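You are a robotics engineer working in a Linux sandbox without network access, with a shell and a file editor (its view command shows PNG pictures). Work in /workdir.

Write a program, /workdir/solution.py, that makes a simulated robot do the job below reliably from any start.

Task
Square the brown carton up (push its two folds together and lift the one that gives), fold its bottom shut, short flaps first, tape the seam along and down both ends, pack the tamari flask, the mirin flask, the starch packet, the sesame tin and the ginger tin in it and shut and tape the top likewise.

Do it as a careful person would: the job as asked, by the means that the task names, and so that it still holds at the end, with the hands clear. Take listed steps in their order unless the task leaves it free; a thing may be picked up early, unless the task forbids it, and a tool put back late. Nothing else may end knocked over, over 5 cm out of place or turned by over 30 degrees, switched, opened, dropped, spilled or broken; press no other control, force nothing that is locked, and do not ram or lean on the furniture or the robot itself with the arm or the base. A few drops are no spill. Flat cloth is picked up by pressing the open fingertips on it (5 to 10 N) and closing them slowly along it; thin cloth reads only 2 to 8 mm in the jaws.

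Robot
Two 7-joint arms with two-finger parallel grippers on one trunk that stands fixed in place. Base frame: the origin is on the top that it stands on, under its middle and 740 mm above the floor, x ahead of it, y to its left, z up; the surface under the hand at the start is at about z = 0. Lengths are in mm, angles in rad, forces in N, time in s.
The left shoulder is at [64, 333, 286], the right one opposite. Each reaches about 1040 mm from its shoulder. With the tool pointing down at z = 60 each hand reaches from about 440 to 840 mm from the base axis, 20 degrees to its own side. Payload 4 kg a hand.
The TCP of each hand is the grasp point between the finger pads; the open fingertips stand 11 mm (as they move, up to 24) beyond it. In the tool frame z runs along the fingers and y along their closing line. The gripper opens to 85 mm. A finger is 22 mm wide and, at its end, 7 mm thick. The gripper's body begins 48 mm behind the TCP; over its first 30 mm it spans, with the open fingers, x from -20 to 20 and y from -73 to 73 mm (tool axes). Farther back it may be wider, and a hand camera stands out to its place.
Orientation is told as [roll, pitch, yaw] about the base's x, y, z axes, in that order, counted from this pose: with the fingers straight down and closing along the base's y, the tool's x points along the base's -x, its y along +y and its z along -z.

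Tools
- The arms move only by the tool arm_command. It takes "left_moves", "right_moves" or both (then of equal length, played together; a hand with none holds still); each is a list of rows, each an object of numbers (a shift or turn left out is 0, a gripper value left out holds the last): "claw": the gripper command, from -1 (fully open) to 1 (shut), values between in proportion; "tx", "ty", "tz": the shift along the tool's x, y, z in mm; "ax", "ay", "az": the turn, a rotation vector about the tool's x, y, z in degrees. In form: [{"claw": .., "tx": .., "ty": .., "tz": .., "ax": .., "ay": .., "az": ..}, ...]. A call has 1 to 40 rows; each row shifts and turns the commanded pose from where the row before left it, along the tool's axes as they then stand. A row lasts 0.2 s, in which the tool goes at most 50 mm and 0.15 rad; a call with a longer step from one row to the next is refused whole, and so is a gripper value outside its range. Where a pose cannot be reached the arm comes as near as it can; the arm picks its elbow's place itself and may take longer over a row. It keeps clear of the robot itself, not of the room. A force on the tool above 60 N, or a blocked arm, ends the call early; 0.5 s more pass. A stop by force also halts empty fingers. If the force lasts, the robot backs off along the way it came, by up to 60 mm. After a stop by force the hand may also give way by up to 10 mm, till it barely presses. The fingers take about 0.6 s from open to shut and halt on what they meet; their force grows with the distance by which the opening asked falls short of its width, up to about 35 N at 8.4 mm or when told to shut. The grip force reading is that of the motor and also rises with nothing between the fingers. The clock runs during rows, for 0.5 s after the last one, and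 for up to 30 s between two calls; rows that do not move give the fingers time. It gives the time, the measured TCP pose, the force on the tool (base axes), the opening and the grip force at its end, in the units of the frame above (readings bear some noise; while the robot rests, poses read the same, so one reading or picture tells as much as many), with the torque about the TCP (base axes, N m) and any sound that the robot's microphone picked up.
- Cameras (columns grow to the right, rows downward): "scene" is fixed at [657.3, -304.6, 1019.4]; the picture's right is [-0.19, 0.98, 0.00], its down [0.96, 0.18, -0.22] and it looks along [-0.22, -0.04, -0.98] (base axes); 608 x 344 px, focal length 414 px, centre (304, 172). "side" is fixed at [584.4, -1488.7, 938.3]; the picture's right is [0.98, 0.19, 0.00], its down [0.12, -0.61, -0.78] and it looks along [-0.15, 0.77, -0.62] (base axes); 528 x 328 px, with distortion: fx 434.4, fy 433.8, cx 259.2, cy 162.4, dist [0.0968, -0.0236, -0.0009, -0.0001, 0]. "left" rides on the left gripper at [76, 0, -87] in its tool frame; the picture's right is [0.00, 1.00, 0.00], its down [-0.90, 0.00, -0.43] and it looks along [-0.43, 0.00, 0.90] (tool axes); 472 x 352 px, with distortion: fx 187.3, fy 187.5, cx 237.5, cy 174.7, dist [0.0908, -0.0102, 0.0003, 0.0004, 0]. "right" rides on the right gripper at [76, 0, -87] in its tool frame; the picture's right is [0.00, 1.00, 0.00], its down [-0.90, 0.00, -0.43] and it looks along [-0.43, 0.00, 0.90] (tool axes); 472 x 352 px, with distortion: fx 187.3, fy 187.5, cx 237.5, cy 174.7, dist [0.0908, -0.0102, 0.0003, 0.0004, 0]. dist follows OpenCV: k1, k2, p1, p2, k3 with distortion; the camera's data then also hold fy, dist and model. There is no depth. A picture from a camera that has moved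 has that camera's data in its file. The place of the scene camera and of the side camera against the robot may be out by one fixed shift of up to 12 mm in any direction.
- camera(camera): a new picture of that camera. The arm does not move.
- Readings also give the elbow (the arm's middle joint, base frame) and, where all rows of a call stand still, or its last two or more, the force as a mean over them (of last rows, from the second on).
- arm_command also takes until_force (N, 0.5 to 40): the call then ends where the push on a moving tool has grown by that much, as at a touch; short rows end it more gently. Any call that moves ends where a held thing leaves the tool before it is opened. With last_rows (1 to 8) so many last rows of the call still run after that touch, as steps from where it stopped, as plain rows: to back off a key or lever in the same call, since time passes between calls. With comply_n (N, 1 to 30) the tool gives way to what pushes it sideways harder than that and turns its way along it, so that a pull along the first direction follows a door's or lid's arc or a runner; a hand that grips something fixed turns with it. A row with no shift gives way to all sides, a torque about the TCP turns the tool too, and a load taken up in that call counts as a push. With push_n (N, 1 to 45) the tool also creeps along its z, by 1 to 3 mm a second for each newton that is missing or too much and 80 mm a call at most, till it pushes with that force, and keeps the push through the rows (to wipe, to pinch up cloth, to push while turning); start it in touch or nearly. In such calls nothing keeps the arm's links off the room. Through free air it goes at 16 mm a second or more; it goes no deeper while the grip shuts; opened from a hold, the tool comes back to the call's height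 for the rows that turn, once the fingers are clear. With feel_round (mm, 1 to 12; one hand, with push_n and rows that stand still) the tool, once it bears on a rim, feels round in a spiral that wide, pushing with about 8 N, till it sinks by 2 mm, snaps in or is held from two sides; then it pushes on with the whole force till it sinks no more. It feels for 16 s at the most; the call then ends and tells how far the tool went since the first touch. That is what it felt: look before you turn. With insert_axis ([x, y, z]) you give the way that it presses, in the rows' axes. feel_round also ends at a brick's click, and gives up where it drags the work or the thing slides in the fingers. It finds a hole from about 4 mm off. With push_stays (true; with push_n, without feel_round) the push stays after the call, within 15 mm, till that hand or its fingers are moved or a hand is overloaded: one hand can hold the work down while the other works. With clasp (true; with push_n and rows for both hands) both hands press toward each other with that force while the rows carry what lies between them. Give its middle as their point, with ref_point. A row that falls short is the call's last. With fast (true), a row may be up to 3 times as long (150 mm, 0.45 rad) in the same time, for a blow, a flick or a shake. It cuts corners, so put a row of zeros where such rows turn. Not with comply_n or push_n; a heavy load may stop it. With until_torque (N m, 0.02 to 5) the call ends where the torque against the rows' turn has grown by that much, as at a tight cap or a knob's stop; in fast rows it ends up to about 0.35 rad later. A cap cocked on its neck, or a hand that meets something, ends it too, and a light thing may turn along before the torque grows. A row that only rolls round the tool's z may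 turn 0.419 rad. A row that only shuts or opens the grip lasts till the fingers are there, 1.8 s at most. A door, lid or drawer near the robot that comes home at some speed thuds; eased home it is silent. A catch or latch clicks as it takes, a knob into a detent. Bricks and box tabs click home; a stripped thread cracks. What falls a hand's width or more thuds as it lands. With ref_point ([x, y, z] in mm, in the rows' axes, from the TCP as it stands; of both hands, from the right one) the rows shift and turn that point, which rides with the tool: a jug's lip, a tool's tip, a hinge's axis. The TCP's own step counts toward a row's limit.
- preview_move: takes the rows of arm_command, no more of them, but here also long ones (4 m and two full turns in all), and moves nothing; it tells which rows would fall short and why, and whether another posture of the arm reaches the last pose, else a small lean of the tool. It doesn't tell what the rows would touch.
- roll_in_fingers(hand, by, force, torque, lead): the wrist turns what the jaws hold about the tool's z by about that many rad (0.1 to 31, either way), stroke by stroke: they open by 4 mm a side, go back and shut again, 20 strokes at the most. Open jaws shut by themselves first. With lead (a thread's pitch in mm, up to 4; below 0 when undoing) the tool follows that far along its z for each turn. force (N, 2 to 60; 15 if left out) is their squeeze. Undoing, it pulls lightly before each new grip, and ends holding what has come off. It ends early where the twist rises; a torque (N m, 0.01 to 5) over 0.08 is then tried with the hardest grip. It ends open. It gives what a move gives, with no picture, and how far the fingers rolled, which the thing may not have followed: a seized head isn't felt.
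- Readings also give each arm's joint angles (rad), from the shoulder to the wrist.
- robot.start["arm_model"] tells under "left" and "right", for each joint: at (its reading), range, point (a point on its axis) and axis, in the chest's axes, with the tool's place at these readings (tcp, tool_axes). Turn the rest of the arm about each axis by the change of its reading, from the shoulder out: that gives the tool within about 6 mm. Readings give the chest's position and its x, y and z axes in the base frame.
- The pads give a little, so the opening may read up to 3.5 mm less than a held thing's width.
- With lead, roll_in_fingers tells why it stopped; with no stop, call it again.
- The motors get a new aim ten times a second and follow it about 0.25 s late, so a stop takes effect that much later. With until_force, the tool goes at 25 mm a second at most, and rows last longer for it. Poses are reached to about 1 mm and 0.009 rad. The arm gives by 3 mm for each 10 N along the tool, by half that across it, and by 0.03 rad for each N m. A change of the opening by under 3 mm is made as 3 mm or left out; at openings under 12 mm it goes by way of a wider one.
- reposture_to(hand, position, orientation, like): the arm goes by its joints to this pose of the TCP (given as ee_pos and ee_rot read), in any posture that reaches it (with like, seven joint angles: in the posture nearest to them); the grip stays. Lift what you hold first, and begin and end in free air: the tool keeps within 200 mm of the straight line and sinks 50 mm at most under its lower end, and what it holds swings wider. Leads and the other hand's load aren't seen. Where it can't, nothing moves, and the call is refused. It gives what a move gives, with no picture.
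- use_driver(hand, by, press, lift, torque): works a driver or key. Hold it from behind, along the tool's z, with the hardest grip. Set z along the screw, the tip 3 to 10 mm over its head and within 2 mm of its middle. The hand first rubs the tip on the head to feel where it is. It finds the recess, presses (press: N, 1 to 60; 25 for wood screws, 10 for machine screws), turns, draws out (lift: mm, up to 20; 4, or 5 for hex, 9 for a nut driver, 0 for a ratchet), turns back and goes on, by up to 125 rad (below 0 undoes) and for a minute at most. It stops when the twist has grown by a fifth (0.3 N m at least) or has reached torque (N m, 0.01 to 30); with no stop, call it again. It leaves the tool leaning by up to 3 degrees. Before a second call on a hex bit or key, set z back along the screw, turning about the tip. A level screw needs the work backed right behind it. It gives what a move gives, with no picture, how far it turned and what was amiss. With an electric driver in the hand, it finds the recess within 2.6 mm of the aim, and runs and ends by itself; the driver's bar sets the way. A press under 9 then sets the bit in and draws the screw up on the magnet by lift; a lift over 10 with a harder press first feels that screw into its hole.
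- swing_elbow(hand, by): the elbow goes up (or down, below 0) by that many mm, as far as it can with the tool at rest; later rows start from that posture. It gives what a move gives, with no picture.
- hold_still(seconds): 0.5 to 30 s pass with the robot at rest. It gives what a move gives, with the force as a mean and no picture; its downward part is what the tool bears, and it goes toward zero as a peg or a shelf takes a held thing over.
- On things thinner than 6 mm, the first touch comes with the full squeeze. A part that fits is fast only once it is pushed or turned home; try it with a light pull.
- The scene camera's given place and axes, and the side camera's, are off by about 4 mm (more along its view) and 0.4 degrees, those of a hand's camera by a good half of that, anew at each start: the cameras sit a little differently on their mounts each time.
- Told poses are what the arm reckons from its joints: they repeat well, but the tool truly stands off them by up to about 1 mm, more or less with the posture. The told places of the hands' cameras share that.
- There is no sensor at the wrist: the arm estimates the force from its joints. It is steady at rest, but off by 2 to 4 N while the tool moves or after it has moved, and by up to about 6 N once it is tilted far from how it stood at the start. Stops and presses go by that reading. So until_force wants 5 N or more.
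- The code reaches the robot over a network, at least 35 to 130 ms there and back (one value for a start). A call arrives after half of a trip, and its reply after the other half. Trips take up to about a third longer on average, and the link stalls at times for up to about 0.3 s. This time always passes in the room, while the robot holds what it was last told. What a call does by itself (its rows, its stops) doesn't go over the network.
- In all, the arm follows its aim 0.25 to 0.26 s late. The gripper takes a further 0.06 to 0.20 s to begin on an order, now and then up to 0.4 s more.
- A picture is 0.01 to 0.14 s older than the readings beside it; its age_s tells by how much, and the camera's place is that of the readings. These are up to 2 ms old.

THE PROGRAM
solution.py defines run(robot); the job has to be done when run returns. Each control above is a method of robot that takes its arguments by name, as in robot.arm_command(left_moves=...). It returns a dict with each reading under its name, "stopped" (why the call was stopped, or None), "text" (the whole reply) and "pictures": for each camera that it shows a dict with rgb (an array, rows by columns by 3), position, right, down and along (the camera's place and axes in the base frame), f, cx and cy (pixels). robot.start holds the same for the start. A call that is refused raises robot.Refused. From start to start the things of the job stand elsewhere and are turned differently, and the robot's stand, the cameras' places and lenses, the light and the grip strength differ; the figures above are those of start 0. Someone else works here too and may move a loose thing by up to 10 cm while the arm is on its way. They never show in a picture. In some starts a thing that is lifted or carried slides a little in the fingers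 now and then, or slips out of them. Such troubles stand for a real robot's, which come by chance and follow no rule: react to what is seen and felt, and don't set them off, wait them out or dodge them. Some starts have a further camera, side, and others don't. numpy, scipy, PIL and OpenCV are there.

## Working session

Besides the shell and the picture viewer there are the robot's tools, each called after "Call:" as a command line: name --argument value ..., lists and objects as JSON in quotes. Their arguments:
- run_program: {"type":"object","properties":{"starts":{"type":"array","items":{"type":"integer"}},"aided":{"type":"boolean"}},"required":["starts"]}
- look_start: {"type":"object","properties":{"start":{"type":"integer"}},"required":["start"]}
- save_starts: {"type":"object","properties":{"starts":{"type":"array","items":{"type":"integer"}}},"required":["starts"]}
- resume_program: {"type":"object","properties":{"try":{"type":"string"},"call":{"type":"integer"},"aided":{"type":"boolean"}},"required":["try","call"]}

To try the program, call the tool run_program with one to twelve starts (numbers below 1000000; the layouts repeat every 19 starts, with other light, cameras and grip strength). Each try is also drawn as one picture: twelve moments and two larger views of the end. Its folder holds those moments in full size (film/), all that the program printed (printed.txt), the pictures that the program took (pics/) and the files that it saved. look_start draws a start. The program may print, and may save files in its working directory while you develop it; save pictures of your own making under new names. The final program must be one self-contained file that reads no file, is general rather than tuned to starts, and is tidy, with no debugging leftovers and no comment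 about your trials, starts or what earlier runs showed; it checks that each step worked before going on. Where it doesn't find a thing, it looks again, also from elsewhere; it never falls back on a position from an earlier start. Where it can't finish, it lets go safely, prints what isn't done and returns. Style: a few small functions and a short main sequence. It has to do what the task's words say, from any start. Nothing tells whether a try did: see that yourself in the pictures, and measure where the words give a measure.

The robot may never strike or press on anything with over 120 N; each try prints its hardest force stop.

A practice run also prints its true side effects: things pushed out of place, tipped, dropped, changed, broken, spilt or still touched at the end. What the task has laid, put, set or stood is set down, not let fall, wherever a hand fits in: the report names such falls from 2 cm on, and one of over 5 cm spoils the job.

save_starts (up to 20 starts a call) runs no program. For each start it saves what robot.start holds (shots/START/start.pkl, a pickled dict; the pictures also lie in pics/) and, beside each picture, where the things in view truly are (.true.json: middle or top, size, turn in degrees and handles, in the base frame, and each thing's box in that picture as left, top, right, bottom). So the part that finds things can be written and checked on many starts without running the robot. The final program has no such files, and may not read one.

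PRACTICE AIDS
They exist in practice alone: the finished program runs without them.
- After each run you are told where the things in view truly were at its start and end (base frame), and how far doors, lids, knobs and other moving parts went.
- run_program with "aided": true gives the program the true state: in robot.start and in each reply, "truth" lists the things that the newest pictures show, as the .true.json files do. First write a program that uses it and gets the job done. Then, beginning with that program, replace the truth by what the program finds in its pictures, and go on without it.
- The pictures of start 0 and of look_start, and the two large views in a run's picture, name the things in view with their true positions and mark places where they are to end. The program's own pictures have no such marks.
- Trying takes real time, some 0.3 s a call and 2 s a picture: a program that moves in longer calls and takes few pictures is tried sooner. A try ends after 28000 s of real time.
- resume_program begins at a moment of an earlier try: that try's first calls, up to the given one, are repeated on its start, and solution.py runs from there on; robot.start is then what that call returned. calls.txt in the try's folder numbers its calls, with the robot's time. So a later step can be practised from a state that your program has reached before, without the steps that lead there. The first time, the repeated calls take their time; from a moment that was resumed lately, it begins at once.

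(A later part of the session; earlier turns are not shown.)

Call:
run_program --starts '[238,239,240,241,242,243,244,245,246,247]'

```text
start 238: the program ran to its end; ended at 965 s after 385 calls; force stops 0; side effects: none; picture: runs/083_start238/film.png
truly, at the start (base frame, mm): brown carton middle [509.0, -678.0, 2.0], turned -26.0 degrees; tamari flask middle [309.0, -577.0, 17.0], turned -56.0 degrees; brown carton inside top [491.0, -716.0, 74.0], turned -26.0 degrees; mirin flask middle [348.0, -518.0, 17.0], turned -56.0 degrees; starch packet middle [427.0, -421.0, 18.0], turned -163.0 degrees; sesame tin middle [391.0, -340.0, 19.0], turned 136.0 degrees; ginger tin middle [553.0, -364.0, 20.0], turned 65.0 degrees; brown carton left top flap middle [517.0, -593.0, 8.0], turned to 0.0 degrees (shut 90.0, open 0.0); brown carton left wall middle [482.0, -665.0, 8.0], turned to 2.0 degrees (shut 90.0, open 0.0); brown carton front top flap middle [546.0, -602.0, 2.0], turned to 0.0 degrees (shut 90.0, open 0.0); brown carton left bottom flap middle [448.0, -737.0, 8.0], turned to 0.0 degrees (shut 90.0, open 0.0); brown carton front bottom flap middle [473.0, -754.0, 2.0], turned to 0.0 degrees (shut 90.0, open 0.0)
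truly, at the end (base frame, mm): brown carton middle [207.0, -57.0, 50.0], turned 74.0 degrees; tamari flask middle [307.0, 3.0, 24.0], turned 166.0 degrees; brown carton inside top [276.0, -77.0, 8.0], turned 74.0 degrees; mirin flask middle [294.0, -45.0, 24.0], turned 164.0 degrees; starch packet middle [269.0, -147.0, 25.0], turned -17.0 degrees; sesame tin middle [236.0, -73.0, 23.0], turned -134.0 degrees; ginger tin middle [307.0, -92.0, 24.0], turned -73.0 degrees; red tape gun middle [802.0, -802.0, 29.0], turned 52.0 degrees; brown carton right top flap middle [295.0, -12.0, 94.0], turned to 90.0 degrees (shut 90.0, open 0.0); chicken chunk middle [962.0, -940.0, 20.0], turned -163.0 degrees; skewer brace middle [1033.0, -872.0, 7.0], turned 15.0 degrees; chicken chunk middle [911.0, -991.0, 20.0], turned 135.0 degrees; brown carton front top flap middle [241.0, -67.0, 98.0], turned to 90.3 degrees (shut 90.0, open 0.0); brown carton back top flap middle [312.0, -83.0, 98.0], turned to 90.3 degrees (shut 90.0, open 0.0); brown carton right wall middle [305.0, 23.0, 50.0], turned to 88.5 degrees (shut 90.0, open 0.0); brown carton left top flap middle [257.0, -138.0, 94.0], turned to 90.0 degrees (shut 90.0, open 0.0)
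truly, parts that move: brown carton left top flap turns from 90 (shut) to 0 (open) degrees: 0 at the start, -0.2 to 129.5 on the way, 90 at the end; brown carton left wall turns from 90 (shut) to 0 (open) degrees: 2 at the start, 2 to 133.9 on the way, 88.5 at the end; brown carton front top flap turns from 90 (shut) to 0 (open) degrees: 0 at the start, -52.9 to 91.5 on the way, 90.3 at the end; brown carton left bottom flap turns from 90 (shut) to 0 (open) degrees: 0 at the start, 0 to 131.8 on the way, 89.7 at the end; brown carton front bottom flap turns from 90 (shut) to 0 (open) degrees: 0 at the start, -4 to 90.6 on the way, 90 at the end; brown carton back wall turns from 90 (shut) to 0 (open) degrees: 178 at the start, 46.1 to 178 on the way, 91.5 at the end; brown carton back top flap turns from 90 (shut) to 0 (open) degrees: 0 at the start, -56.6 to 90.4 on the way, 90.3 at the end; brown carton back bottom flap turns from 90 (shut) to 0 (open) degrees: 0 at the start, -59.6 to 90.3 on the way, 90 at the end
Trying again: the ginger tin is not between the fingers.
The carton is packed and taped shut.

start 239: the program ran to its end; ended at 1005 s after 400 calls; force stops 0; side effects: none; picture: runs/083_start239/film.png
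truly, at the start (base frame, mm): brown carton middle [510.0, -629.0, 2.0], turned -45.0 degrees; tamari flask middle [225.0, -512.0, 17.0], turned -172.0 degrees; brown carton inside top [480.0, -658.0, 74.0], turned -45.0 degrees; mirin flask middle [347.0, -388.0, 17.0], turned 107.0 degrees; starch packet middle [482.0, -446.0, 18.0], turned 135.0 degrees; sesame tin middle [394.0, -518.0, 19.0], turned 68.0 degrees; ginger tin middle [556.0, -355.0, 20.0], turned -20.0 degrees; brown carton left wall middle [489.0, -607.0, 8.0], turned to 2.0 degrees (shut 90.0, open 0.0); brown carton left bottom flap middle [432.0, -664.0, 8.0], turned to 0.0 degrees (shut 90.0, open 0.0); brown carton left top flap middle [545.0, -551.0, 8.0], turned to 0.0 degrees (shut 90.0, open 0.0); brown carton front bottom flap middle [451.0, -688.0, 2.0], turned to 0.0 degrees (shut 90.0, open 0.0); brown carton front top flap middle [569.0, -569.0, 2.0], turned to 0.0 degrees (shut 90.0, open 0.0); brown carton back wall middle [609.0, -728.0, 11.0], turned to 178.0 degrees (shut 90.0, open 0.0); brown carton back bottom flap middle [549.0, -787.0, 11.0], turned to 0.0 degrees (shut 90.0, open 0.0); brown carton back top flap middle [668.0, -668.0, 11.0], turned to 0.0 degrees (shut 90.0, open 0.0)
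truly, at the end (base frame, mm): brown carton middle [213.0, -58.0, 50.0], turned 74.0 degrees; tamari flask middle [308.0, 2.0, 24.0], turned -13.0 degrees; brown carton inside top [281.0, -78.0, 8.0], turned 74.0 degrees; mirin flask middle [298.0, -46.0, 24.0], turned -16.0 degrees; starch packet middle [276.0, -141.0, 25.0], turned -15.0 degrees; sesame tin middle [243.0, -77.0, 24.0], turned 160.0 degrees; ginger tin middle [314.0, -98.0, 25.0], turned -167.0 degrees; red tape gun middle [785.0, -846.0, 29.0], turned 45.0 degrees; chicken chunk middle [962.0, -940.0, 20.0], turned -163.0 degrees; chicken chunk middle [911.0, -991.0, 20.0], turned 135.0 degrees; brown carton right top flap middle [301.0, -13.0, 94.0], turned to 90.0 degrees (shut 90.0, open 0.0); skewer brace middle [1033.0, -872.0, 7.0], turned 15.0 degrees; brown carton front top flap middle [247.0, -68.0, 98.0], turned to 90.3 degrees (shut 90.0, open 0.0); brown carton back top flap middle [317.0, -85.0, 98.0], turned to 90.3 degrees (shut 90.0, open 0.0); brown carton right wall middle [310.0, 22.0, 50.0], turned to 88.5 degrees (shut 90.0, open 0.0); chicken chunk middle [1013.0, -991.0, 20.0], turned -116.0 degrees
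truly, parts that move: brown carton left wall turns from 90 (shut) to 0 (open) degrees: 2 at the start, 2 to 134.3 on the way, 88.5 at the end; brown carton left bottom flap turns from 90 (shut) to 0 (open) degrees: 0 at the start, 0 to 130.9 on the way, 89.7 at the end; brown carton left top flap turns from 90 (shut) to 0 (open) degrees: 0 at the start, -0.6 to 128.7 on the way, 90 at the end; brown carton front bottom flap turns from 90 (shut) to 0 (open) degrees: 0 at the start, -4.3 to 90.4 on the way, 90 at the end; brown carton front top flap turns from 90 (shut) to 0 (open) degrees: 0 at the start, -52 to 91.2 on the way, 90.3 at the end; brown carton back wall turns from 90 (shut) to 0 (open) degrees: 178 at the start, 45.7 to 178 on the way, 91.5 at the end; brown carton back bottom flap turns from 90 (shut) to 0 (open) degrees: 0 at the start, -58.2 to 90.3 on the way, 90 at the end; brown carton back top flap turns from 90 (shut) to 0 (open) degrees: 0 at the start, -52.2 to 90.3 on the way, 90.3 at the end
Trying again: the ginger tin is not between the fingers.
The carton is packed and taped shut.

start 240: the program ran to its end; ended at 952 s after 383 calls; force stops 0; side effects: none; picture: runs/083_start240/film.png
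truly, at the start (base frame, mm): tamari flask middle [239.0, -528.0, 17.0], turned -40.0 degrees; brown carton inside top [413.0, -651.0, 74.0], turned -39.0 degrees; mirin flask middle [404.0, -390.0, 17.0], turned -5.0 degrees; starch packet middle [260.0, -373.0, 18.0], turned -174.0 degrees; sesame tin middle [370.0, -230.0, 19.0], turned 25.0 degrees; ginger tin middle [520.0, -326.0, 20.0], turned 39.0 degrees; brown carton left wall middle [416.0, -600.0, 8.0], turned to 2.0 degrees (shut 90.0, open 0.0); brown carton left bottom flap middle [366.0, -662.0, 8.0], turned to 0.0 degrees (shut 90.0, open 0.0); brown carton left top flap middle [466.0, -537.0, 8.0], turned to 0.0 degrees (shut 90.0, open 0.0); brown carton front bottom flap middle [387.0, -684.0, 2.0], turned to 0.0 degrees (shut 90.0, open 0.0); brown carton front top flap middle [492.0, -553.0, 2.0], turned to 0.0 degrees (shut 90.0, open 0.0); brown carton back wall middle [548.0, -706.0, 11.0], turned to 178.0 degrees (shut 90.0, open 0.0); brown carton back bottom flap middle [496.0, -772.0, 11.0], turned to 0.0 degrees (shut 90.0, open 0.0); brown carton back top flap middle [601.0, -641.0, 11.0], turned to 0.0 degrees (shut 90.0, open 0.0); brown carton right wall middle [572.0, -725.0, 4.0], turned to 2.0 degrees (shut 90.0, open 0.0); brown carton right bottom flap middle [521.0, -788.0, 4.0], turned to -0.0 degrees (shut 90.0, open 0.0)
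truly, at the end (base frame, mm): brown carton middle [209.0, -58.0, 50.0], turned 76.0 degrees; tamari flask middle [306.0, 3.0, 24.0], turned 167.0 degrees; brown carton inside top [278.0, -76.0, 8.0], turned 76.0 degrees; mirin flask middle [294.0, -45.0, 24.0], turned 166.0 degrees; starch packet middle [267.0, -143.0, 25.0], turned -17.0 degrees; sesame tin middle [241.0, -76.0, 24.0], turned 102.0 degrees; ginger tin middle [313.0, -97.0, 25.0], turned 106.0 degrees; red tape gun middle [746.0, -724.0, 29.0], turned 48.0 degrees; chicken chunk middle [891.0, -870.0, 20.0], turned -163.0 degrees; brown carton right top flap middle [295.0, -11.0, 94.0], turned to 90.0 degrees (shut 90.0, open 0.0); skewer brace middle [963.0, -802.0, 7.0], turned 15.0 degrees; chicken chunk middle [840.0, -921.0, 20.0], turned 135.0 degrees; brown carton front top flap middle [243.0, -67.0, 98.0], turned to 90.3 degrees (shut 90.0, open 0.0); brown carton back top flap middle [314.0, -84.0, 98.0], turned to 90.3 degrees (shut 90.0, open 0.0); brown carton right wall middle [304.0, 23.0, 50.0], turned to 89.8 degrees (shut 90.0, open 0.0); steel skewer middle [1021.0, -864.0, 90.0], turned -45.0 degrees
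truly, parts that move: brown carton left wall turns from 90 (shut) to 0 (open) degrees: 2 at the start, 2 to 134.7 on the way, 89.8 at the end; brown carton left bottom flap turns from 90 (shut) to 0 (open) degrees: 0 at the start, 0 to 129.8 on the way, 89.7 at the end; brown carton left top flap turns from 90 (shut) to 0 (open) degrees: 0 at the start, -0.6 to 130.3 on the way, 90 at the end; brown carton front bottom flap turns from 90 (shut) to 0 (open) degrees: 0 at the start, -3.1 to 90.4 on the way, 90 at the end; brown carton front top flap turns from 90 (shut) to 0 (open) degrees: 0 at the start, -55.4 to 90.4 on the way, 90.3 at the end; brown carton back wall turns from 90 (shut) to 0 (open) degrees: 178 at the start, 45.3 to 178 on the way, 90.2 at the end; brown carton back bottom flap turns from 90 (shut) to 0 (open) degrees: 0 at the start, -60.1 to 90.3 on the way, 90 at the end; brown carton back top flap turns from 90 (shut) to 0 (open) degrees: 0 at the start, -52.9 to 90.3 on the way, 90.3 at the end
The carton is packed and taped shut.

start 241: the program ran to its end; ended at 1015 s after 396 calls; force stops 0; side effects: none; picture: runs/083_start241/film.png
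truly, at the start (base frame, mm): brown carton middle [437.0, -586.0, 2.0], turned -37.0 degrees; tamari flask middle [196.0, -507.0, 17.0], turned 125.0 degrees; brown carton inside top [412.0, -620.0, 74.0], turned -37.0 degrees; mirin flask middle [268.0, -446.0, 17.0], turned -67.0 degrees; starch packet middle [303.0, -303.0, 18.0], turned 167.0 degrees; sesame tin middle [360.0, -411.0, 19.0], turned -144.0 degrees; ginger tin middle [477.0, -327.0, 20.0], turned 138.0 degrees; brown carton left top flap middle [461.0, -504.0, 8.0], turned to 0.0 degrees (shut 90.0, open 0.0); brown carton left wall middle [413.0, -568.0, 8.0], turned to 2.0 degrees (shut 90.0, open 0.0); brown carton front top flap middle [487.0, -519.0, 2.0], turned to 0.0 degrees (shut 90.0, open 0.0); brown carton left bottom flap middle [365.0, -632.0, 8.0], turned to 0.0 degrees (shut 90.0, open 0.0); brown carton front bottom flap middle [387.0, -653.0, 2.0], turned to 0.0 degrees (shut 90.0, open 0.0); carton leaflet middle [690.0, -295.0, 133.0], turned -43.0 degrees; brown carton back top flap middle [599.0, -602.0, 11.0], turned to 0.0 degrees (shut 90.0, open 0.0); brown carton back wall middle [549.0, -670.0, 11.0], turned to 178.0 degrees (shut 90.0, open 0.0); brown carton right top flap middle [621.0, -623.0, 4.0], turned to -0.0 degrees (shut 90.0, open 0.0)
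truly, at the end (base frame, mm): brown carton middle [210.0, -59.0, 50.0], turned 75.0 degrees; tamari flask middle [305.0, 2.0, 24.0], turned -12.0 degrees; mirin flask middle [293.0, -46.0, 24.0], turned 165.0 degrees; starch packet middle [274.0, -145.0, 25.0], turned -15.0 degrees; sesame tin middle [240.0, -79.0, 24.0], turned -43.0 degrees; ginger tin middle [312.0, -99.0, 25.0], turned -131.0 degrees; red tape gun middle [735.0, -689.0, 29.0], turned 46.0 degrees; brown carton right top flap middle [297.0, -13.0, 94.0], turned to 90.0 degrees (shut 90.0, open 0.0); brown carton front top flap middle [244.0, -68.0, 98.0], turned to 90.3 degrees (shut 90.0, open 0.0); brown carton back top flap middle [314.0, -85.0, 98.0], turned to 90.3 degrees (shut 90.0, open 0.0); chicken chunk middle [891.0, -870.0, 20.0], turned -163.0 degrees; skewer brace middle [963.0, -802.0, 7.0], turned 15.0 degrees; brown carton right wall middle [306.0, 22.0, 50.0], turned to 88.9 degrees (shut 90.0, open 0.0); chicken chunk middle [840.0, -921.0, 20.0], turned 135.0 degrees; brown carton left top flap middle [261.0, -140.0, 94.0], turned to 90.0 degrees (shut 90.0, open 0.0); brown carton back wall middle [349.0, -94.0, 50.0], turned to 91.1 degrees (shut 90.0, open 0.0)
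truly, parts that move: brown carton left top flap turns from 90 (shut) to 0 (open) degrees: 0 at the start, -0.1 to 130 on the way, 90 at the end; brown carton left wall turns from 90 (shut) to 0 (open) degrees: 2 at the start, 2 to 134 on the way, 88.9 at the end; brown carton front top flap turns from 90 (shut) to 0 (open) degrees: 0 at the start, -56.5 to 91.2 on the way, 90.3 at the end; brown carton left bottom flap turns from 90 (shut) to 0 (open) degrees: 0 at the start, 0 to 130.6 on the way, 89.7 at the end; brown carton front bottom flap turns from 90 (shut) to 0 (open) degrees: 0 at the start, -5.8 to 90.4 on the way, 90 at the end; brown carton back top flap turns from 90 (shut) to 0 (open) degrees: 0 at the start, -52.9 to 90.3 on the way, 90.3 at the end; brown carton back wall turns from 90 (shut) to 0 (open) degrees: 178 at the start, 46 to 178 on the way, 91.1 at the end; brown carton right top flap turns from 90 (shut) to 0 (open) degrees: -0 at the start, -1.4 to 131.5 on the way, 90 at the end
Trying again: the flap slid off the finger.
The carton is packed and taped shut.

start 242: the program ran to its end; ended at 805 s after 471 calls; force stops 0; side effects: none; picture: runs/083_start242/film.png
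truly, at the start (base frame, mm): tamari flask middle [235.0, -528.0, 17.0], turned -21.0 degrees; brown carton inside top [409.0, -588.0, 74.0], turned -45.0 degrees; mirin flask middle [280.0, -434.0, 17.0], turned -49.0 degrees; starch packet middle [335.0, -376.0, 18.0], turned -40.0 degrees; sesame tin middle [494.0, -271.0, 19.0], turned 35.0 degrees; ginger tin middle [422.0, -245.0, 20.0], turned 58.0 degrees; brown carton back bottom flap middle [479.0, -716.0, 11.0], turned to 0.0 degrees (shut 90.0, open 0.0); brown carton back wall middle [538.0, -657.0, 11.0], turned to 178.0 degrees (shut 90.0, open 0.0); brown carton front bottom flap middle [380.0, -617.0, 2.0], turned to 0.0 degrees (shut 90.0, open 0.0); brown carton left bottom flap middle [361.0, -593.0, 8.0], turned to 0.0 degrees (shut 90.0, open 0.0); brown carton left wall middle [418.0, -537.0, 8.0], turned to 2.0 degrees (shut 90.0, open 0.0); brown carton right bottom flap middle [503.0, -735.0, 4.0], turned to -0.0 degrees (shut 90.0, open 0.0); brown carton right wall middle [559.0, -678.0, 4.0], turned to 2.0 degrees (shut 90.0, open 0.0); brown carton back top flap middle [597.0, -598.0, 11.0], turned to 0.0 degrees (shut 90.0, open 0.0); brown carton front top flap middle [498.0, -499.0, 2.0], turned to 0.0 degrees (shut 90.0, open 0.0); brown carton left top flap middle [474.0, -480.0, 8.0], turned to 0.0 degrees (shut 90.0, open 0.0)
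truly, at the end (base frame, mm): brown carton middle [215.0, -67.0, 119.0], turned -101.0 degrees; tamari flask middle [235.0, -528.0, 17.0], turned -21.0 degrees; brown carton inside top [286.0, -81.0, 161.0], turned -101.0 degrees; mirin flask middle [280.0, -434.0, 17.0], turned -49.0 degrees; starch packet middle [335.0, -376.0, 18.0], turned -40.0 degrees; sesame tin middle [494.0, -271.0, 19.0], turned 35.0 degrees; ginger tin middle [422.0, -245.0, 20.0], turned 58.0 degrees; brown carton front bottom flap middle [243.0, -73.0, 189.0], turned to 52.9 degrees (shut 90.0, open 0.0); brown carton back bottom flap middle [327.0, -95.0, 189.0], turned to 52.9 degrees (shut 90.0, open 0.0); brown carton right bottom flap middle [273.0, -149.0, 164.0], turned to 88.5 degrees (shut 90.0, open 0.0); brown carton left bottom flap middle [297.0, -19.0, 164.0], turned to 88.5 degrees (shut 90.0, open 0.0); brown carton right wall middle [265.0, -184.0, 119.0], turned to 87.8 degrees (shut 90.0, open 0.0); brown carton back wall middle [355.0, -101.0, 119.0], turned to 92.2 degrees (shut 90.0, open 0.0); brown carton left wall middle [306.0, 16.0, 119.0], turned to 87.8 degrees (shut 90.0, open 0.0); brown carton front top flap middle [216.0, -67.0, 35.0], turned to 0.6 degrees (shut 90.0, open 0.0); brown carton right top flap middle [265.0, -184.0, 39.0], turned to -0.4 degrees (shut 90.0, open 0.0)
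truly, parts that move: brown carton back bottom flap turns from 90 (shut) to 0 (open) degrees: 0 at the start, -60.6 to 90.3 on the way, 52.9 at the end; brown carton back wall turns from 90 (shut) to 0 (open) degrees: 178 at the start, 46.3 to 178 on the way, 92.2 at the end; brown carton front bottom flap turns from 90 (shut) to 0 (open) degrees: 0 at the start, -3.7 to 90.3 on the way, 52.9 at the end; brown carton left bottom flap turns from 90 (shut) to 0 (open) degrees: 0 at the start, 0 to 130.2 on the way, 88.5 at the end; brown carton left wall turns from 90 (shut) to 0 (open) degrees: 2 at the start, 2 to 133.7 on the way, 87.8 at the end; brown carton right bottom flap turns from 90 (shut) to 0 (open) degrees: -0 at the start, -0 to 130.6 on the way, 88.5 at the end; brown carton right wall turns from 90 (shut) to 0 (open) degrees: 2 at the start, 2 to 133.7 on the way, 87.8 at the end; brown carton back top flap turns from 90 (shut) to 0 (open) degrees: 0 at the start, -5.4 to 2.2 on the way, 1.5 at the end
Trying again: stopped in row 4 (right hand): the held thing left the tool; the commanded pose is now the measured one.
Trying again: cannot find the tape gun.
Trying again: cannot find the tape gun.
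Trying again: cannot find the tape gun.
Trying again: cannot find the tape gun.
Trying again: cannot find the tape gun.
Trying again: cannot find the tape gun.
Trying again: cannot find the tape gun.
Trying again: cannot find the tape gun.
Trying again: cannot find the tape gun.
Trying again: cannot find the tape gun.
Trying again: cannot find the tape gun.
Stopped: cannot find the tape gun. Not done: shutting and taping its bottom, turning it over, packing it, shutting and taping its top, putting the tape gun back.

start 243: the program ran to its end; ended at 1157 s after 458 calls; force stops 0; side effects: none; picture: runs/083_start243/film.png
truly, at the start (base frame, mm): brown carton middle [533.0, -620.0, 2.0], turned -34.0 degrees; tamari flask middle [233.0, -543.0, 17.0], turned -46.0 degrees; brown carton inside top [510.0, -655.0, 74.0], turned -34.0 degrees; mirin flask middle [592.0, -432.0, 17.0], turned -61.0 degrees; starch packet middle [397.0, -515.0, 18.0], turned -125.0 degrees; sesame tin middle [483.0, -446.0, 19.0], turned 142.0 degrees; ginger tin middle [311.0, -495.0, 20.0], turned 104.0 degrees; brown carton left bottom flap middle [464.0, -669.0, 8.0], turned to 0.0 degrees (shut 90.0, open 0.0); brown carton left wall middle [509.0, -603.0, 8.0], turned to 2.0 degrees (shut 90.0, open 0.0); brown carton front bottom flap middle [486.0, -689.0, 2.0], turned to 0.0 degrees (shut 90.0, open 0.0); brown carton left top flap middle [554.0, -537.0, 8.0], turned to 0.0 degrees (shut 90.0, open 0.0); brown carton front top flap middle [581.0, -551.0, 2.0], turned to 0.0 degrees (shut 90.0, open 0.0); brown carton back wall middle [649.0, -699.0, 11.0], turned to 178.0 degrees (shut 90.0, open 0.0); brown carton back bottom flap middle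 [602.0, -768.0, 11.0], turned to 0.0 degrees (shut 90.0, open 0.0); brown carton back top flap middle [696.0, -630.0, 11.0], turned to 0.0 degrees (shut 90.0, open 0.0); brown carton right top flap middle [719.0, -650.0, 4.0], turned to -0.0 degrees (shut 90.0, open 0.0)
truly, at the end (base frame, mm): brown carton middle [213.0, -61.0, 50.0], turned 72.0 degrees; tamari flask middle [313.0, -4.0, 24.0], turned 164.0 degrees; mirin flask middle [300.0, -51.0, 24.0], turned 163.0 degrees; starch packet middle [273.0, -141.0, 25.0], turned -17.0 degrees; sesame tin middle [243.0, -79.0, 23.0], turned -132.0 degrees; ginger tin middle [313.0, -100.0, 25.0], turned -136.0 degrees; red tape gun middle [803.0, -791.0, 29.0], turned 53.0 degrees; brown carton right top flap middle [304.0, -18.0, 94.0], turned to 90.0 degrees (shut 90.0, open 0.0); chicken chunk middle [962.0, -940.0, 20.0], turned -163.0 degrees; skewer brace middle [1033.0, -872.0, 7.0], turned 15.0 degrees; brown carton front top flap middle [247.0, -72.0, 98.0], turned to 90.3 degrees (shut 90.0, open 0.0); brown carton back top flap middle [318.0, -88.0, 98.0], turned to 90.2 degrees (shut 90.0, open 0.0); chicken chunk middle [911.0, -991.0, 20.0], turned 135.0 degrees; brown carton right wall middle [314.0, 17.0, 50.0], turned to 87.3 degrees (shut 90.0, open 0.0); brown carton left top flap middle [261.0, -143.0, 94.0], turned to 90.0 degrees (shut 90.0, open 0.0); chicken chunk middle [1013.0, -991.0, 20.0], turned -116.0 degrees
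truly, parts that move: brown carton left bottom flap turns from 90 (shut) to 0 (open) degrees: 0 at the start, 0 to 130.6 on the way, 89.7 at the end; brown carton left wall turns from 90 (shut) to 0 (open) degrees: 2 at the start, 2 to 134.2 on the way, 87.3 at the end; brown carton front bottom flap turns from 90 (shut) to 0 (open) degrees: 0 at the start, -4.1 to 90.6 on the way, 90 at the end; brown carton left top flap turns from 90 (shut) to 0 (open) degrees: 0 at the start, -0.5 to 130.4 on the way, 90 at the end; brown carton front top flap turns from 90 (shut) to 0 (open) degrees: 0 at the start, -54.8 to 91.1 on the way, 90.3 at the end; brown carton back wall turns from 90 (shut) to 0 (open) degrees: 178 at the start, 45.8 to 178 on the way, 92.7 at the end; brown carton back bottom flap turns from 90 (shut) to 0 (open) degrees: 0 at the start, -57.6 to 90.3 on the way, 90 at the end; brown carton back top flap turns from 90 (shut) to 0 (open) degrees: 0 at the start, -52.2 to 90.3 on the way, 90.2 at the end
Trying again: the tape gun slipped in the fingers.
Trying again: the tape does not hold the seam.
The carton is packed and taped shut.

start 244: the program ran to its end; ended at 971 s after 382 calls; force stops 0; side effects: none; picture: runs/083_start244/film.png
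truly, at the start (base frame, mm): tamari flask middle [179.0, -423.0, 17.0], turned 146.0 degrees; brown carton inside top [402.0, -610.0, 74.0], turned -59.0 degrees; mirin flask middle [292.0, -426.0, 17.0], turned -53.0 degrees; starch packet middle [363.0, -367.0, 18.0], turned -59.0 degrees; sesame tin middle [287.0, -304.0, 19.0], turned -45.0 degrees; ginger tin middle [490.0, -398.0, 20.0], turned -13.0 degrees; brown carton left top flap middle [490.0, -521.0, 8.0], turned to 0.0 degrees (shut 90.0, open 0.0); brown carton front top flap middle [509.0, -545.0, 2.0], turned to 0.0 degrees (shut 90.0, open 0.0); brown carton left wall middle [422.0, -563.0, 8.0], turned to 2.0 degrees (shut 90.0, open 0.0); brown carton back top flap middle [582.0, -664.0, 11.0], turned to 0.0 degrees (shut 90.0, open 0.0); brown carton back wall middle [511.0, -708.0, 11.0], turned to 178.0 degrees (shut 90.0, open 0.0); brown carton left bottom flap middle [354.0, -604.0, 8.0], turned to 0.0 degrees (shut 90.0, open 0.0); brown carton front bottom flap middle [366.0, -632.0, 2.0], turned to 0.0 degrees (shut 90.0, open 0.0); brown carton right top flap middle [595.0, -692.0, 4.0], turned to -0.0 degrees (shut 90.0, open 0.0); brown carton right wall middle [526.0, -733.0, 4.0], turned to 2.0 degrees (shut 90.0, open 0.0); brown carton back bottom flap middle [439.0, -751.0, 11.0], turned to 0.0 degrees (shut 90.0, open 0.0)
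truly, at the end (base frame, mm): brown carton middle [208.0, -57.0, 50.0], turned 75.0 degrees; tamari flask middle [296.0, 2.0, 24.0], turned -12.0 degrees; mirin flask middle [290.0, -46.0, 24.0], turned 165.0 degrees; starch packet middle [268.0, -141.0, 25.0], turned 165.0 degrees; sesame tin middle [240.0, -75.0, 24.0], turned 10.0 degrees; ginger tin middle [313.0, -94.0, 24.0], turned 82.0 degrees; red tape gun middle [705.0, -718.0, 29.0], turned 45.0 degrees; brown carton right top flap middle [294.0, -12.0, 94.0], turned to 90.0 degrees (shut 90.0, open 0.0); chicken chunk middle [891.0, -870.0, 20.0], turned -163.0 degrees; brown carton front top flap middle [242.0, -66.0, 98.0], turned to 90.3 degrees (shut 90.0, open 0.0); brown carton back top flap middle [312.0, -86.0, 98.0], turned to 90.3 degrees (shut 90.0, open 0.0); chicken chunk middle [840.0, -921.0, 20.0], turned 135.0 degrees; skewer brace middle [963.0, -802.0, 7.0], turned 15.0 degrees; brown carton right wall middle [303.0, 22.0, 50.0], turned to 90.2 degrees (shut 90.0, open 0.0); brown carton left top flap middle [261.0, -140.0, 94.0], turned to 90.0 degrees (shut 90.0, open 0.0); carton leaflet middle [762.0, -354.0, 133.0], turned -41.0 degrees
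truly, parts that move: brown carton left top flap turns from 90 (shut) to 0 (open) degrees: 0 at the start, -0.5 to 129.7 on the way, 90 at the end; brown carton front top flap turns from 90 (shut) to 0 (open) degrees: 0 at the start, -52.8 to 91 on the way, 90.3 at the end; brown carton left wall turns from 90 (shut) to 0 (open) degrees: 2 at the start, 2 to 134.2 on the way, 90.2 at the end; brown carton back top flap turns from 90 (shut) to 0 (open) degrees: 0 at the start, -56.8 to 90.4 on the way, 90.3 at the end; brown carton back wall turns from 90 (shut) to 0 (open) degrees: 178 at the start, 45.8 to 178 on the way, 89.8 at the end; brown carton left bottom flap turns from 90 (shut) to 0 (open) degrees: 0 at the start, 0 to 130.8 on the way, 89.7 at the end; brown carton front bottom flap turns from 90 (shut) to 0 (open) degrees: 0 at the start, -3.2 to 91.1 on the way, 90 at the end; brown carton right top flap turns from 90 (shut) to 0 (open) degrees: -0 at the start, -0.4 to 131.5 on the way, 90 at the end
The carton is packed and taped shut.

start 245: the program ran to its end; ended at 973 s after 394 calls; force stops 0; side effects: none; picture: runs/083_start245/film.png
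truly, at the start (base frame, mm): tamari flask middle [286.0, -540.0, 17.0], turned 83.0 degrees; brown carton inside top [448.0, -615.0, 74.0], turned -48.0 degrees; mirin flask middle [587.0, -422.0, 17.0], turned 13.0 degrees; starch packet middle [410.0, -423.0, 18.0], turned -167.0 degrees; sesame tin middle [374.0, -330.0, 19.0], turned 117.0 degrees; ginger tin middle [547.0, -342.0, 20.0], turned -149.0 degrees; brown carton left wall middle [460.0, -564.0, 8.0], turned to 2.0 degrees (shut 90.0, open 0.0); brown carton left bottom flap middle [400.0, -617.0, 8.0], turned to 0.0 degrees (shut 90.0, open 0.0); brown carton left top flap middle [519.0, -511.0, 8.0], turned to 0.0 degrees (shut 90.0, open 0.0); brown carton front bottom flap middle [417.0, -642.0, 2.0], turned to 0.0 degrees (shut 90.0, open 0.0); brown carton front top flap middle [542.0, -531.0, 2.0], turned to 0.0 degrees (shut 90.0, open 0.0); brown carton back wall middle [572.0, -691.0, 11.0], turned to 178.0 degrees (shut 90.0, open 0.0); brown carton back bottom flap middle [510.0, -747.0, 11.0], turned to 0.0 degrees (shut 90.0, open 0.0); brown carton back top flap middle [635.0, -636.0, 11.0], turned to 0.0 degrees (shut 90.0, open 0.0); brown carton right wall middle [593.0, -714.0, 4.0], turned to 2.0 degrees (shut 90.0, open 0.0); brown carton right bottom flap middle [533.0, -767.0, 4.0], turned to -0.0 degrees (shut 90.0, open 0.0)
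truly, at the end (base frame, mm): brown carton middle [206.0, -57.0, 50.0], turned 73.0 degrees; tamari flask middle [306.0, 3.0, 24.0], turned -13.0 degrees; mirin flask middle [294.0, -46.0, 24.0], turned 164.0 degrees; starch packet middle [265.0, -141.0, 25.0], turned -16.0 degrees; sesame tin middle [239.0, -73.0, 23.0], turned -170.0 degrees; ginger tin middle [309.0, -92.0, 24.0], turned -73.0 degrees; red tape gun middle [757.0, -776.0, 29.0], turned 53.0 degrees; chicken chunk middle [926.0, -905.0, 20.0], turned -163.0 degrees; brown carton right top flap middle [296.0, -12.0, 94.0], turned to 90.0 degrees (shut 90.0, open 0.0); chicken chunk middle [875.0, -956.0, 20.0], turned 135.0 degrees; skewer brace middle [998.0, -837.0, 7.0], turned 15.0 degrees; brown carton front top flap middle [241.0, -67.0, 98.0], turned to 90.3 degrees (shut 90.0, open 0.0); brown carton back top flap middle [311.0, -83.0, 98.0], turned to 90.3 degrees (shut 90.0, open 0.0); brown carton right wall middle [305.0, 23.0, 50.0], turned to 88.1 degrees (shut 90.0, open 0.0); brown carton left top flap middle [256.0, -138.0, 94.0], turned to 90.0 degrees (shut 90.0, open 0.0); chicken chunk middle [977.0, -956.0, 20.0], turned -116.0 degrees
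truly, parts that move: brown carton left wall turns from 90 (shut) to 0 (open) degrees: 2 at the start, 2 to 134.2 on the way, 88.1 at the end; brown carton left bottom flap turns from 90 (shut) to 0 (open) degrees: 0 at the start, 0 to 131.8 on the way, 89.7 at the end; brown carton left top flap turns from 90 (shut) to 0 (open) degrees: 0 at the start, -0.1 to 129 on the way, 90 at the end; brown carton front bottom flap turns from 90 (shut) to 0 (open) degrees: 0 at the start, -2.9 to 90.4 on the way, 90 at the end; brown carton front top flap turns from 90 (shut) to 0 (open) degrees: 0 at the start, -52.8 to 91.1 on the way, 90.3 at the end; brown carton back wall turns from 90 (shut) to 0 (open) degrees: 178 at the start, 45.8 to 178 on the way, 91.9 at the end; brown carton back bottom flap turns from 90 (shut) to 0 (open) degrees: 0 at the start, -60.5 to 90.3 on the way, 90 at the end; brown carton back top flap turns from 90 (shut) to 0 (open) degrees: 0 at the start, -55.7 to 90.3 on the way, 90.3 at the end
Trying again: stopped (right hand): the held thing left the tool; the commanded pose is now the measured one.
The carton is packed and taped shut.

start 246: the program ran to its end; ended at 1031 s after 405 calls; force stops 0; side effects: none; picture: runs/083_start246/film.png
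truly, at the start (base frame, mm): brown carton middle [441.0, -607.0, 2.0], turned -52.0 degrees; tamari flask middle [237.0, -413.0, 17.0], turned 150.0 degrees; brown carton inside top [408.0, -634.0, 74.0], turned -52.0 degrees; mirin flask middle [381.0, -211.0, 17.0], turned 37.0 degrees; starch packet middle [357.0, -341.0, 18.0], turned 128.0 degrees; sesame tin middle [365.0, -467.0, 19.0], turned -164.0 degrees; ginger tin middle [445.0, -323.0, 20.0], turned 79.0 degrees; brown carton left wall middle [422.0, -584.0, 8.0], turned to 2.0 degrees (shut 90.0, open 0.0); brown carton left top flap middle [485.0, -534.0, 8.0], turned to 0.0 degrees (shut 90.0, open 0.0); brown carton left bottom flap middle [359.0, -634.0, 8.0], turned to 0.0 degrees (shut 90.0, open 0.0); brown carton front top flap middle [506.0, -555.0, 2.0], turned to 0.0 degrees (shut 90.0, open 0.0); brown carton front bottom flap middle [375.0, -660.0, 2.0], turned to 0.0 degrees (shut 90.0, open 0.0); brown carton back wall middle [528.0, -717.0, 11.0], turned to 178.0 degrees (shut 90.0, open 0.0); brown carton back top flap middle [593.0, -665.0, 11.0], turned to 0.0 degrees (shut 90.0, open 0.0); brown carton back bottom flap middle [462.0, -769.0, 11.0], turned to 0.0 degrees (shut 90.0, open 0.0); brown carton right wall middle [546.0, -741.0, 4.0], turned to 2.0 degrees (shut 90.0, open 0.0)
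truly, at the end (base frame, mm): brown carton middle [208.0, -56.0, 50.0], turned 75.0 degrees; tamari flask middle [302.0, 6.0, 24.0], turned -15.0 degrees; brown carton inside top [277.0, -75.0, 8.0], turned 75.0 degrees; mirin flask middle [293.0, -43.0, 24.0], turned 165.0 degrees; starch packet middle [272.0, -134.0, 25.0], turned -17.0 degrees; sesame tin middle [239.0, -73.0, 24.0], turned -77.0 degrees; ginger tin middle [318.0, -94.0, 24.0], turned 160.0 degrees; red tape gun middle [758.0, -712.0, 29.0], turned 47.0 degrees; brown carton right top flap middle [296.0, -10.0, 94.0], turned to 90.0 degrees (shut 90.0, open 0.0); chicken chunk middle [891.0, -870.0, 20.0], turned -163.0 degrees; skewer brace middle [963.0, -802.0, 7.0], turned 15.0 degrees; brown carton front top flap middle [243.0, -65.0, 98.0], turned to 90.3 degrees (shut 90.0, open 0.0); brown carton back top flap middle [313.0, -83.0, 98.0], turned to 90.3 degrees (shut 90.0, open 0.0); chicken chunk middle [840.0, -921.0, 20.0], turned 135.0 degrees; brown carton right wall middle [305.0, 24.0, 50.0], turned to 89.2 degrees (shut 90.0, open 0.0); brown carton left top flap middle [260.0, -138.0, 94.0], turned to 90.0 degrees (shut 90.0, open 0.0)
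truly, parts that move: brown carton left wall turns from 90 (shut) to 0 (open) degrees: 2 at the start, 2 to 134.7 on the way, 89.2 at the end; brown carton left top flap turns from 90 (shut) to 0 (open) degrees: 0 at the start, -0.1 to 128.8 on the way, 90 at the end; brown carton left bottom flap turns from 90 (shut) to 0 (open) degrees: 0 at the start, 0 to 130.4 on the way, 89.7 at the end; brown carton front top flap turns from 90 (shut) to 0 (open) degrees: 0 at the start, -52.8 to 91.5 on the way, 90.3 at the end; brown carton front bottom flap turns from 90 (shut) to 0 (open) degrees: 0 at the start, -2.8 to 90.7 on the way, 90 at the end; brown carton back wall turns from 90 (shut) to 0 (open) degrees: 178 at the start, 45.3 to 178 on the way, 90.8 at the end; brown carton back top flap turns from 90 (shut) to 0 (open) degrees: 0 at the start, -55.9 to 90.3 on the way, 90.3 at the end; brown carton back bottom flap turns from 90 (shut) to 0 (open) degrees: 0 at the start, -60.3 to 90.3 on the way, 90 at the end
Trying again: stopped in row 2 (right hand): the held thing left the tool; the commanded pose is now the measured one.
The carton is packed and taped shut.

start 247: the program ran to its end; ended at 940 s after 370 calls; force stops 0; side effects: none; picture: runs/083_start247/film.png
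truly, at the start (base frame, mm): brown carton middle [523.0, -475.0, 2.0], turned -57.0 degrees; tamari flask middle [268.0, -482.0, 17.0], turned 43.0 degrees; brown carton inside top [488.0, -498.0, 74.0], turned -57.0 degrees; mirin flask middle [250.0, -356.0, 17.0], turned -156.0 degrees; starch packet middle [463.0, -264.0, 18.0], turned 158.0 degrees; sesame tin middle [423.0, -347.0, 19.0], turned 56.0 degrees; ginger tin middle [330.0, -392.0, 20.0], turned -159.0 degrees; brown carton back bottom flap middle [528.0, -638.0, 11.0], turned to 0.0 degrees (shut 90.0, open 0.0); brown carton front bottom flap middle [453.0, -520.0, 2.0], turned to 0.0 degrees (shut 90.0, open 0.0); brown carton right bottom flap middle [548.0, -661.0, 4.0], turned to -0.0 degrees (shut 90.0, open 0.0); brown carton left bottom flap middle [440.0, -493.0, 8.0], turned to 0.0 degrees (shut 90.0, open 0.0); brown carton back wall middle [599.0, -592.0, 11.0], turned to 178.0 degrees (shut 90.0, open 0.0); brown carton right wall middle [615.0, -618.0, 4.0], turned to 2.0 degrees (shut 90.0, open 0.0); brown carton left wall middle [507.0, -449.0, 8.0], turned to 2.0 degrees (shut 90.0, open 0.0); brown carton back top flap middle [669.0, -547.0, 11.0], turned to 0.0 degrees (shut 90.0, open 0.0); brown carton left top flap middle [574.0, -406.0, 8.0], turned to 0.0 degrees (shut 90.0, open 0.0)
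truly, at the end (base frame, mm): brown carton middle [210.0, -58.0, 50.0], turned 74.0 degrees; tamari flask middle [310.0, 2.0, 24.0], turned 165.0 degrees; brown carton inside top [279.0, -77.0, 8.0], turned 74.0 degrees; mirin flask middle [289.0, -42.0, 24.0], turned -15.0 degrees; starch packet middle [272.0, -149.0, 25.0], turned -15.0 degrees; sesame tin middle [242.0, -78.0, 24.0], turned 137.0 degrees; ginger tin middle [311.0, -97.0, 25.0], turned -80.0 degrees; red tape gun middle [725.0, -707.0, 29.0], turned 35.0 degrees; brown carton right top flap middle [299.0, -12.0, 94.0], turned to 90.0 degrees (shut 90.0, open 0.0); chicken chunk middle [891.0, -870.0, 20.0], turned -163.0 degrees; brown carton front top flap middle [245.0, -67.0, 98.0], turned to 90.3 degrees (shut 90.0, open 0.0); brown carton back top flap middle [315.0, -83.0, 98.0], turned to 90.3 degrees (shut 90.0, open 0.0); chicken chunk middle [840.0, -921.0, 20.0], turned 135.0 degrees; skewer brace middle [963.0, -802.0, 7.0], turned 15.0 degrees; brown carton right wall middle [308.0, 23.0, 50.0], turned to 88.3 degrees (shut 90.0, open 0.0); brown carton left top flap middle [261.0, -139.0, 94.0], turned to 90.0 degrees (shut 90.0, open 0.0)
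truly, parts that move: brown carton back bottom flap turns from 90 (shut) to 0 (open) degrees: 0 at the start, -59 to 90.3 on the way, 90 at the end; brown carton front bottom flap turns from 90 (shut) to 0 (open) degrees: 0 at the start, -4.2 to 90.4 on the way, 90 at the end; brown carton right bottom flap turns from 90 (shut) to 0 (open) degrees: -0 at the start, -0 to 131 on the way, 89.7 at the end; brown carton left bottom flap turns from 90 (shut) to 0 (open) degrees: 0 at the start, 0 to 129.6 on the way, 89.7 at the end; brown carton back wall turns from 90 (shut) to 0 (open) degrees: 178 at the start, 45.5 to 178 on the way, 91.7 at the end; brown carton right wall turns from 90 (shut) to 0 (open) degrees: 2 at the start, 2 to 134.5 on the way, 88.3 at the end; brown carton left wall turns from 90 (shut) to 0 (open) degrees: 2 at the start, 2 to 134.5 on the way, 88.3 at the end; brown carton back top flap turns from 90 (shut) to 0 (open) degrees: 0 at the start, -52.1 to 90.3 on the way, 90.3 at the end
The carton is packed and taped shut.
```

View /workdir/runs/083_start242/film.png

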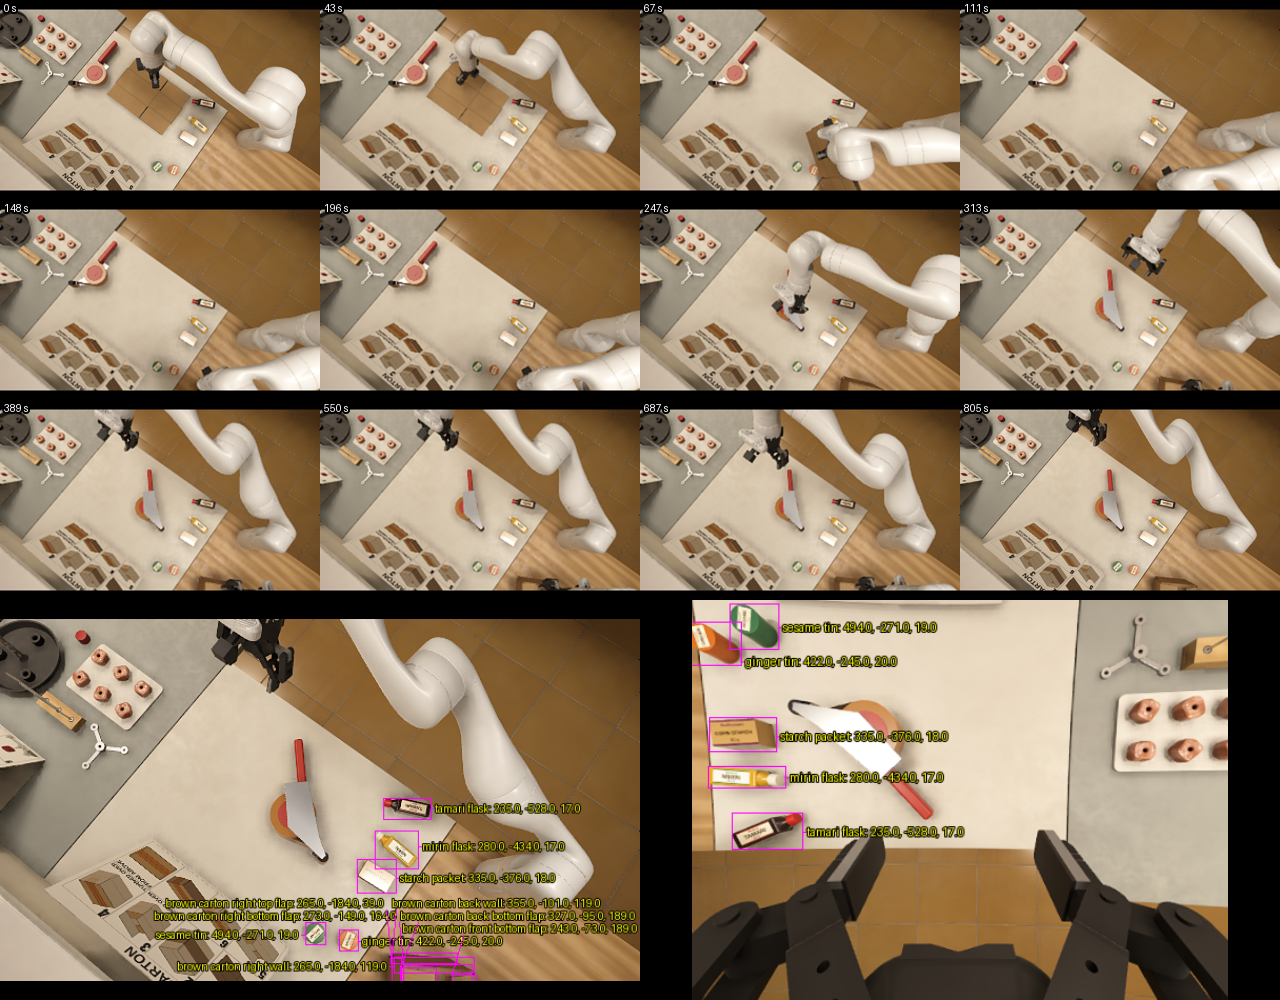

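```bash
cd /workdir; ls runs/083_start242; ls runs/083_start242/pics | head -80 | tr '\n' ' '; sed -n 60,110p runs/083_start242/calls.txt | cut -c1-200
```

```text
calls.txt
film
film.png
pics
printed.txt
solution.py
000_left.json 000_left.png 000_right.json 000_right.png 000_scene.json 000_scene.png 000_side.json 000_side.png 008_right.json 008_right.png 010_right.json 010_right.png 013_right.json 013_right.png 025_right.json 025_right.png 061_left.json 061_left.png 062_right.json 062_right.png 077_left.json 077_left.png 078_right.json 078_right.png 098_left.json 098_left.png 099_right.json 099_right.png 103_right.json 103_right.png 105_right.json 105_right.png 108_right.json 108_right.png 115_right.json 115_right.png 119_right.json 119_right.png 125_right.json 125_right.png 137_left.json 137_left.png 138_right.json 138_right.png 144_left.json 144_left.png 145_right.json 145_right.png 149_right.json 149_right.png 151_right.json 151_right.png 153_right.json 153_right.png 155_right.json 155_right.png 157_right.json 157_right.png 159_right.json 159_right.png 162_right.json 162_right.png 164_right.json 164_right.png 166_right.json 166_right.png 168_right.json 168_right.png 170_right.json 170_right.png 172_right.json 172_right.png 177_right.json 177_right.png 180_right.json 180_right.png 182_right.json 182_right.png 184_right.json 184_right.png 60 136.4 s camera
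61 136.5 s camera
62 139.1 s arm_command
63 148.4 s reposture_to
64 149.6 s arm_command
65 161.2 s reposture_to
66 163.2 s arm_command
67 170.0 s arm_command
68 172.1 s arm_command
69 174.1 s arm_command
70 178.9 s arm_command
71 181.3 s arm_command
72 182.5 s arm_command
73 183.8 s arm_command
74 185.2 s arm_command
75 195.6 s reposture_to
76 195.6 s camera
77 195.7 s camera
78 196.9 s arm_command
79 206.3 s reposture_to
80 206.4 s camera
81 207.7 s reposture_to
82 207.8 s camera
83 209.1 s arm_command
84 214.8 s reposture_to
85 214.9 s camera
86 216.2 s arm_command
87 218.1 s arm_command
88 219.8 s arm_command
89 223.4 s arm_command
90 224.8 s arm_command
91 224.9 s camera
92 225.7 s arm_command
93 232.7 s reposture_to
94 232.8 s camera
95 234.0 s arm_command
96 237.1 s arm_command
97 238.3 s arm_command
98 239.3 s arm_command
99 241.1 s arm_command
100 241.2 s camera
101 243.5 s arm_command
102 244.9 s arm_command
103 247.1 s arm_command
104 248.4 s arm_command
105 250.6 s arm_command
106 252.2 s arm_command
107 260.8 s reposture_to
108 261.8 s arm_command
109 271.6 s reposture_to
110 271.7 s camera
```

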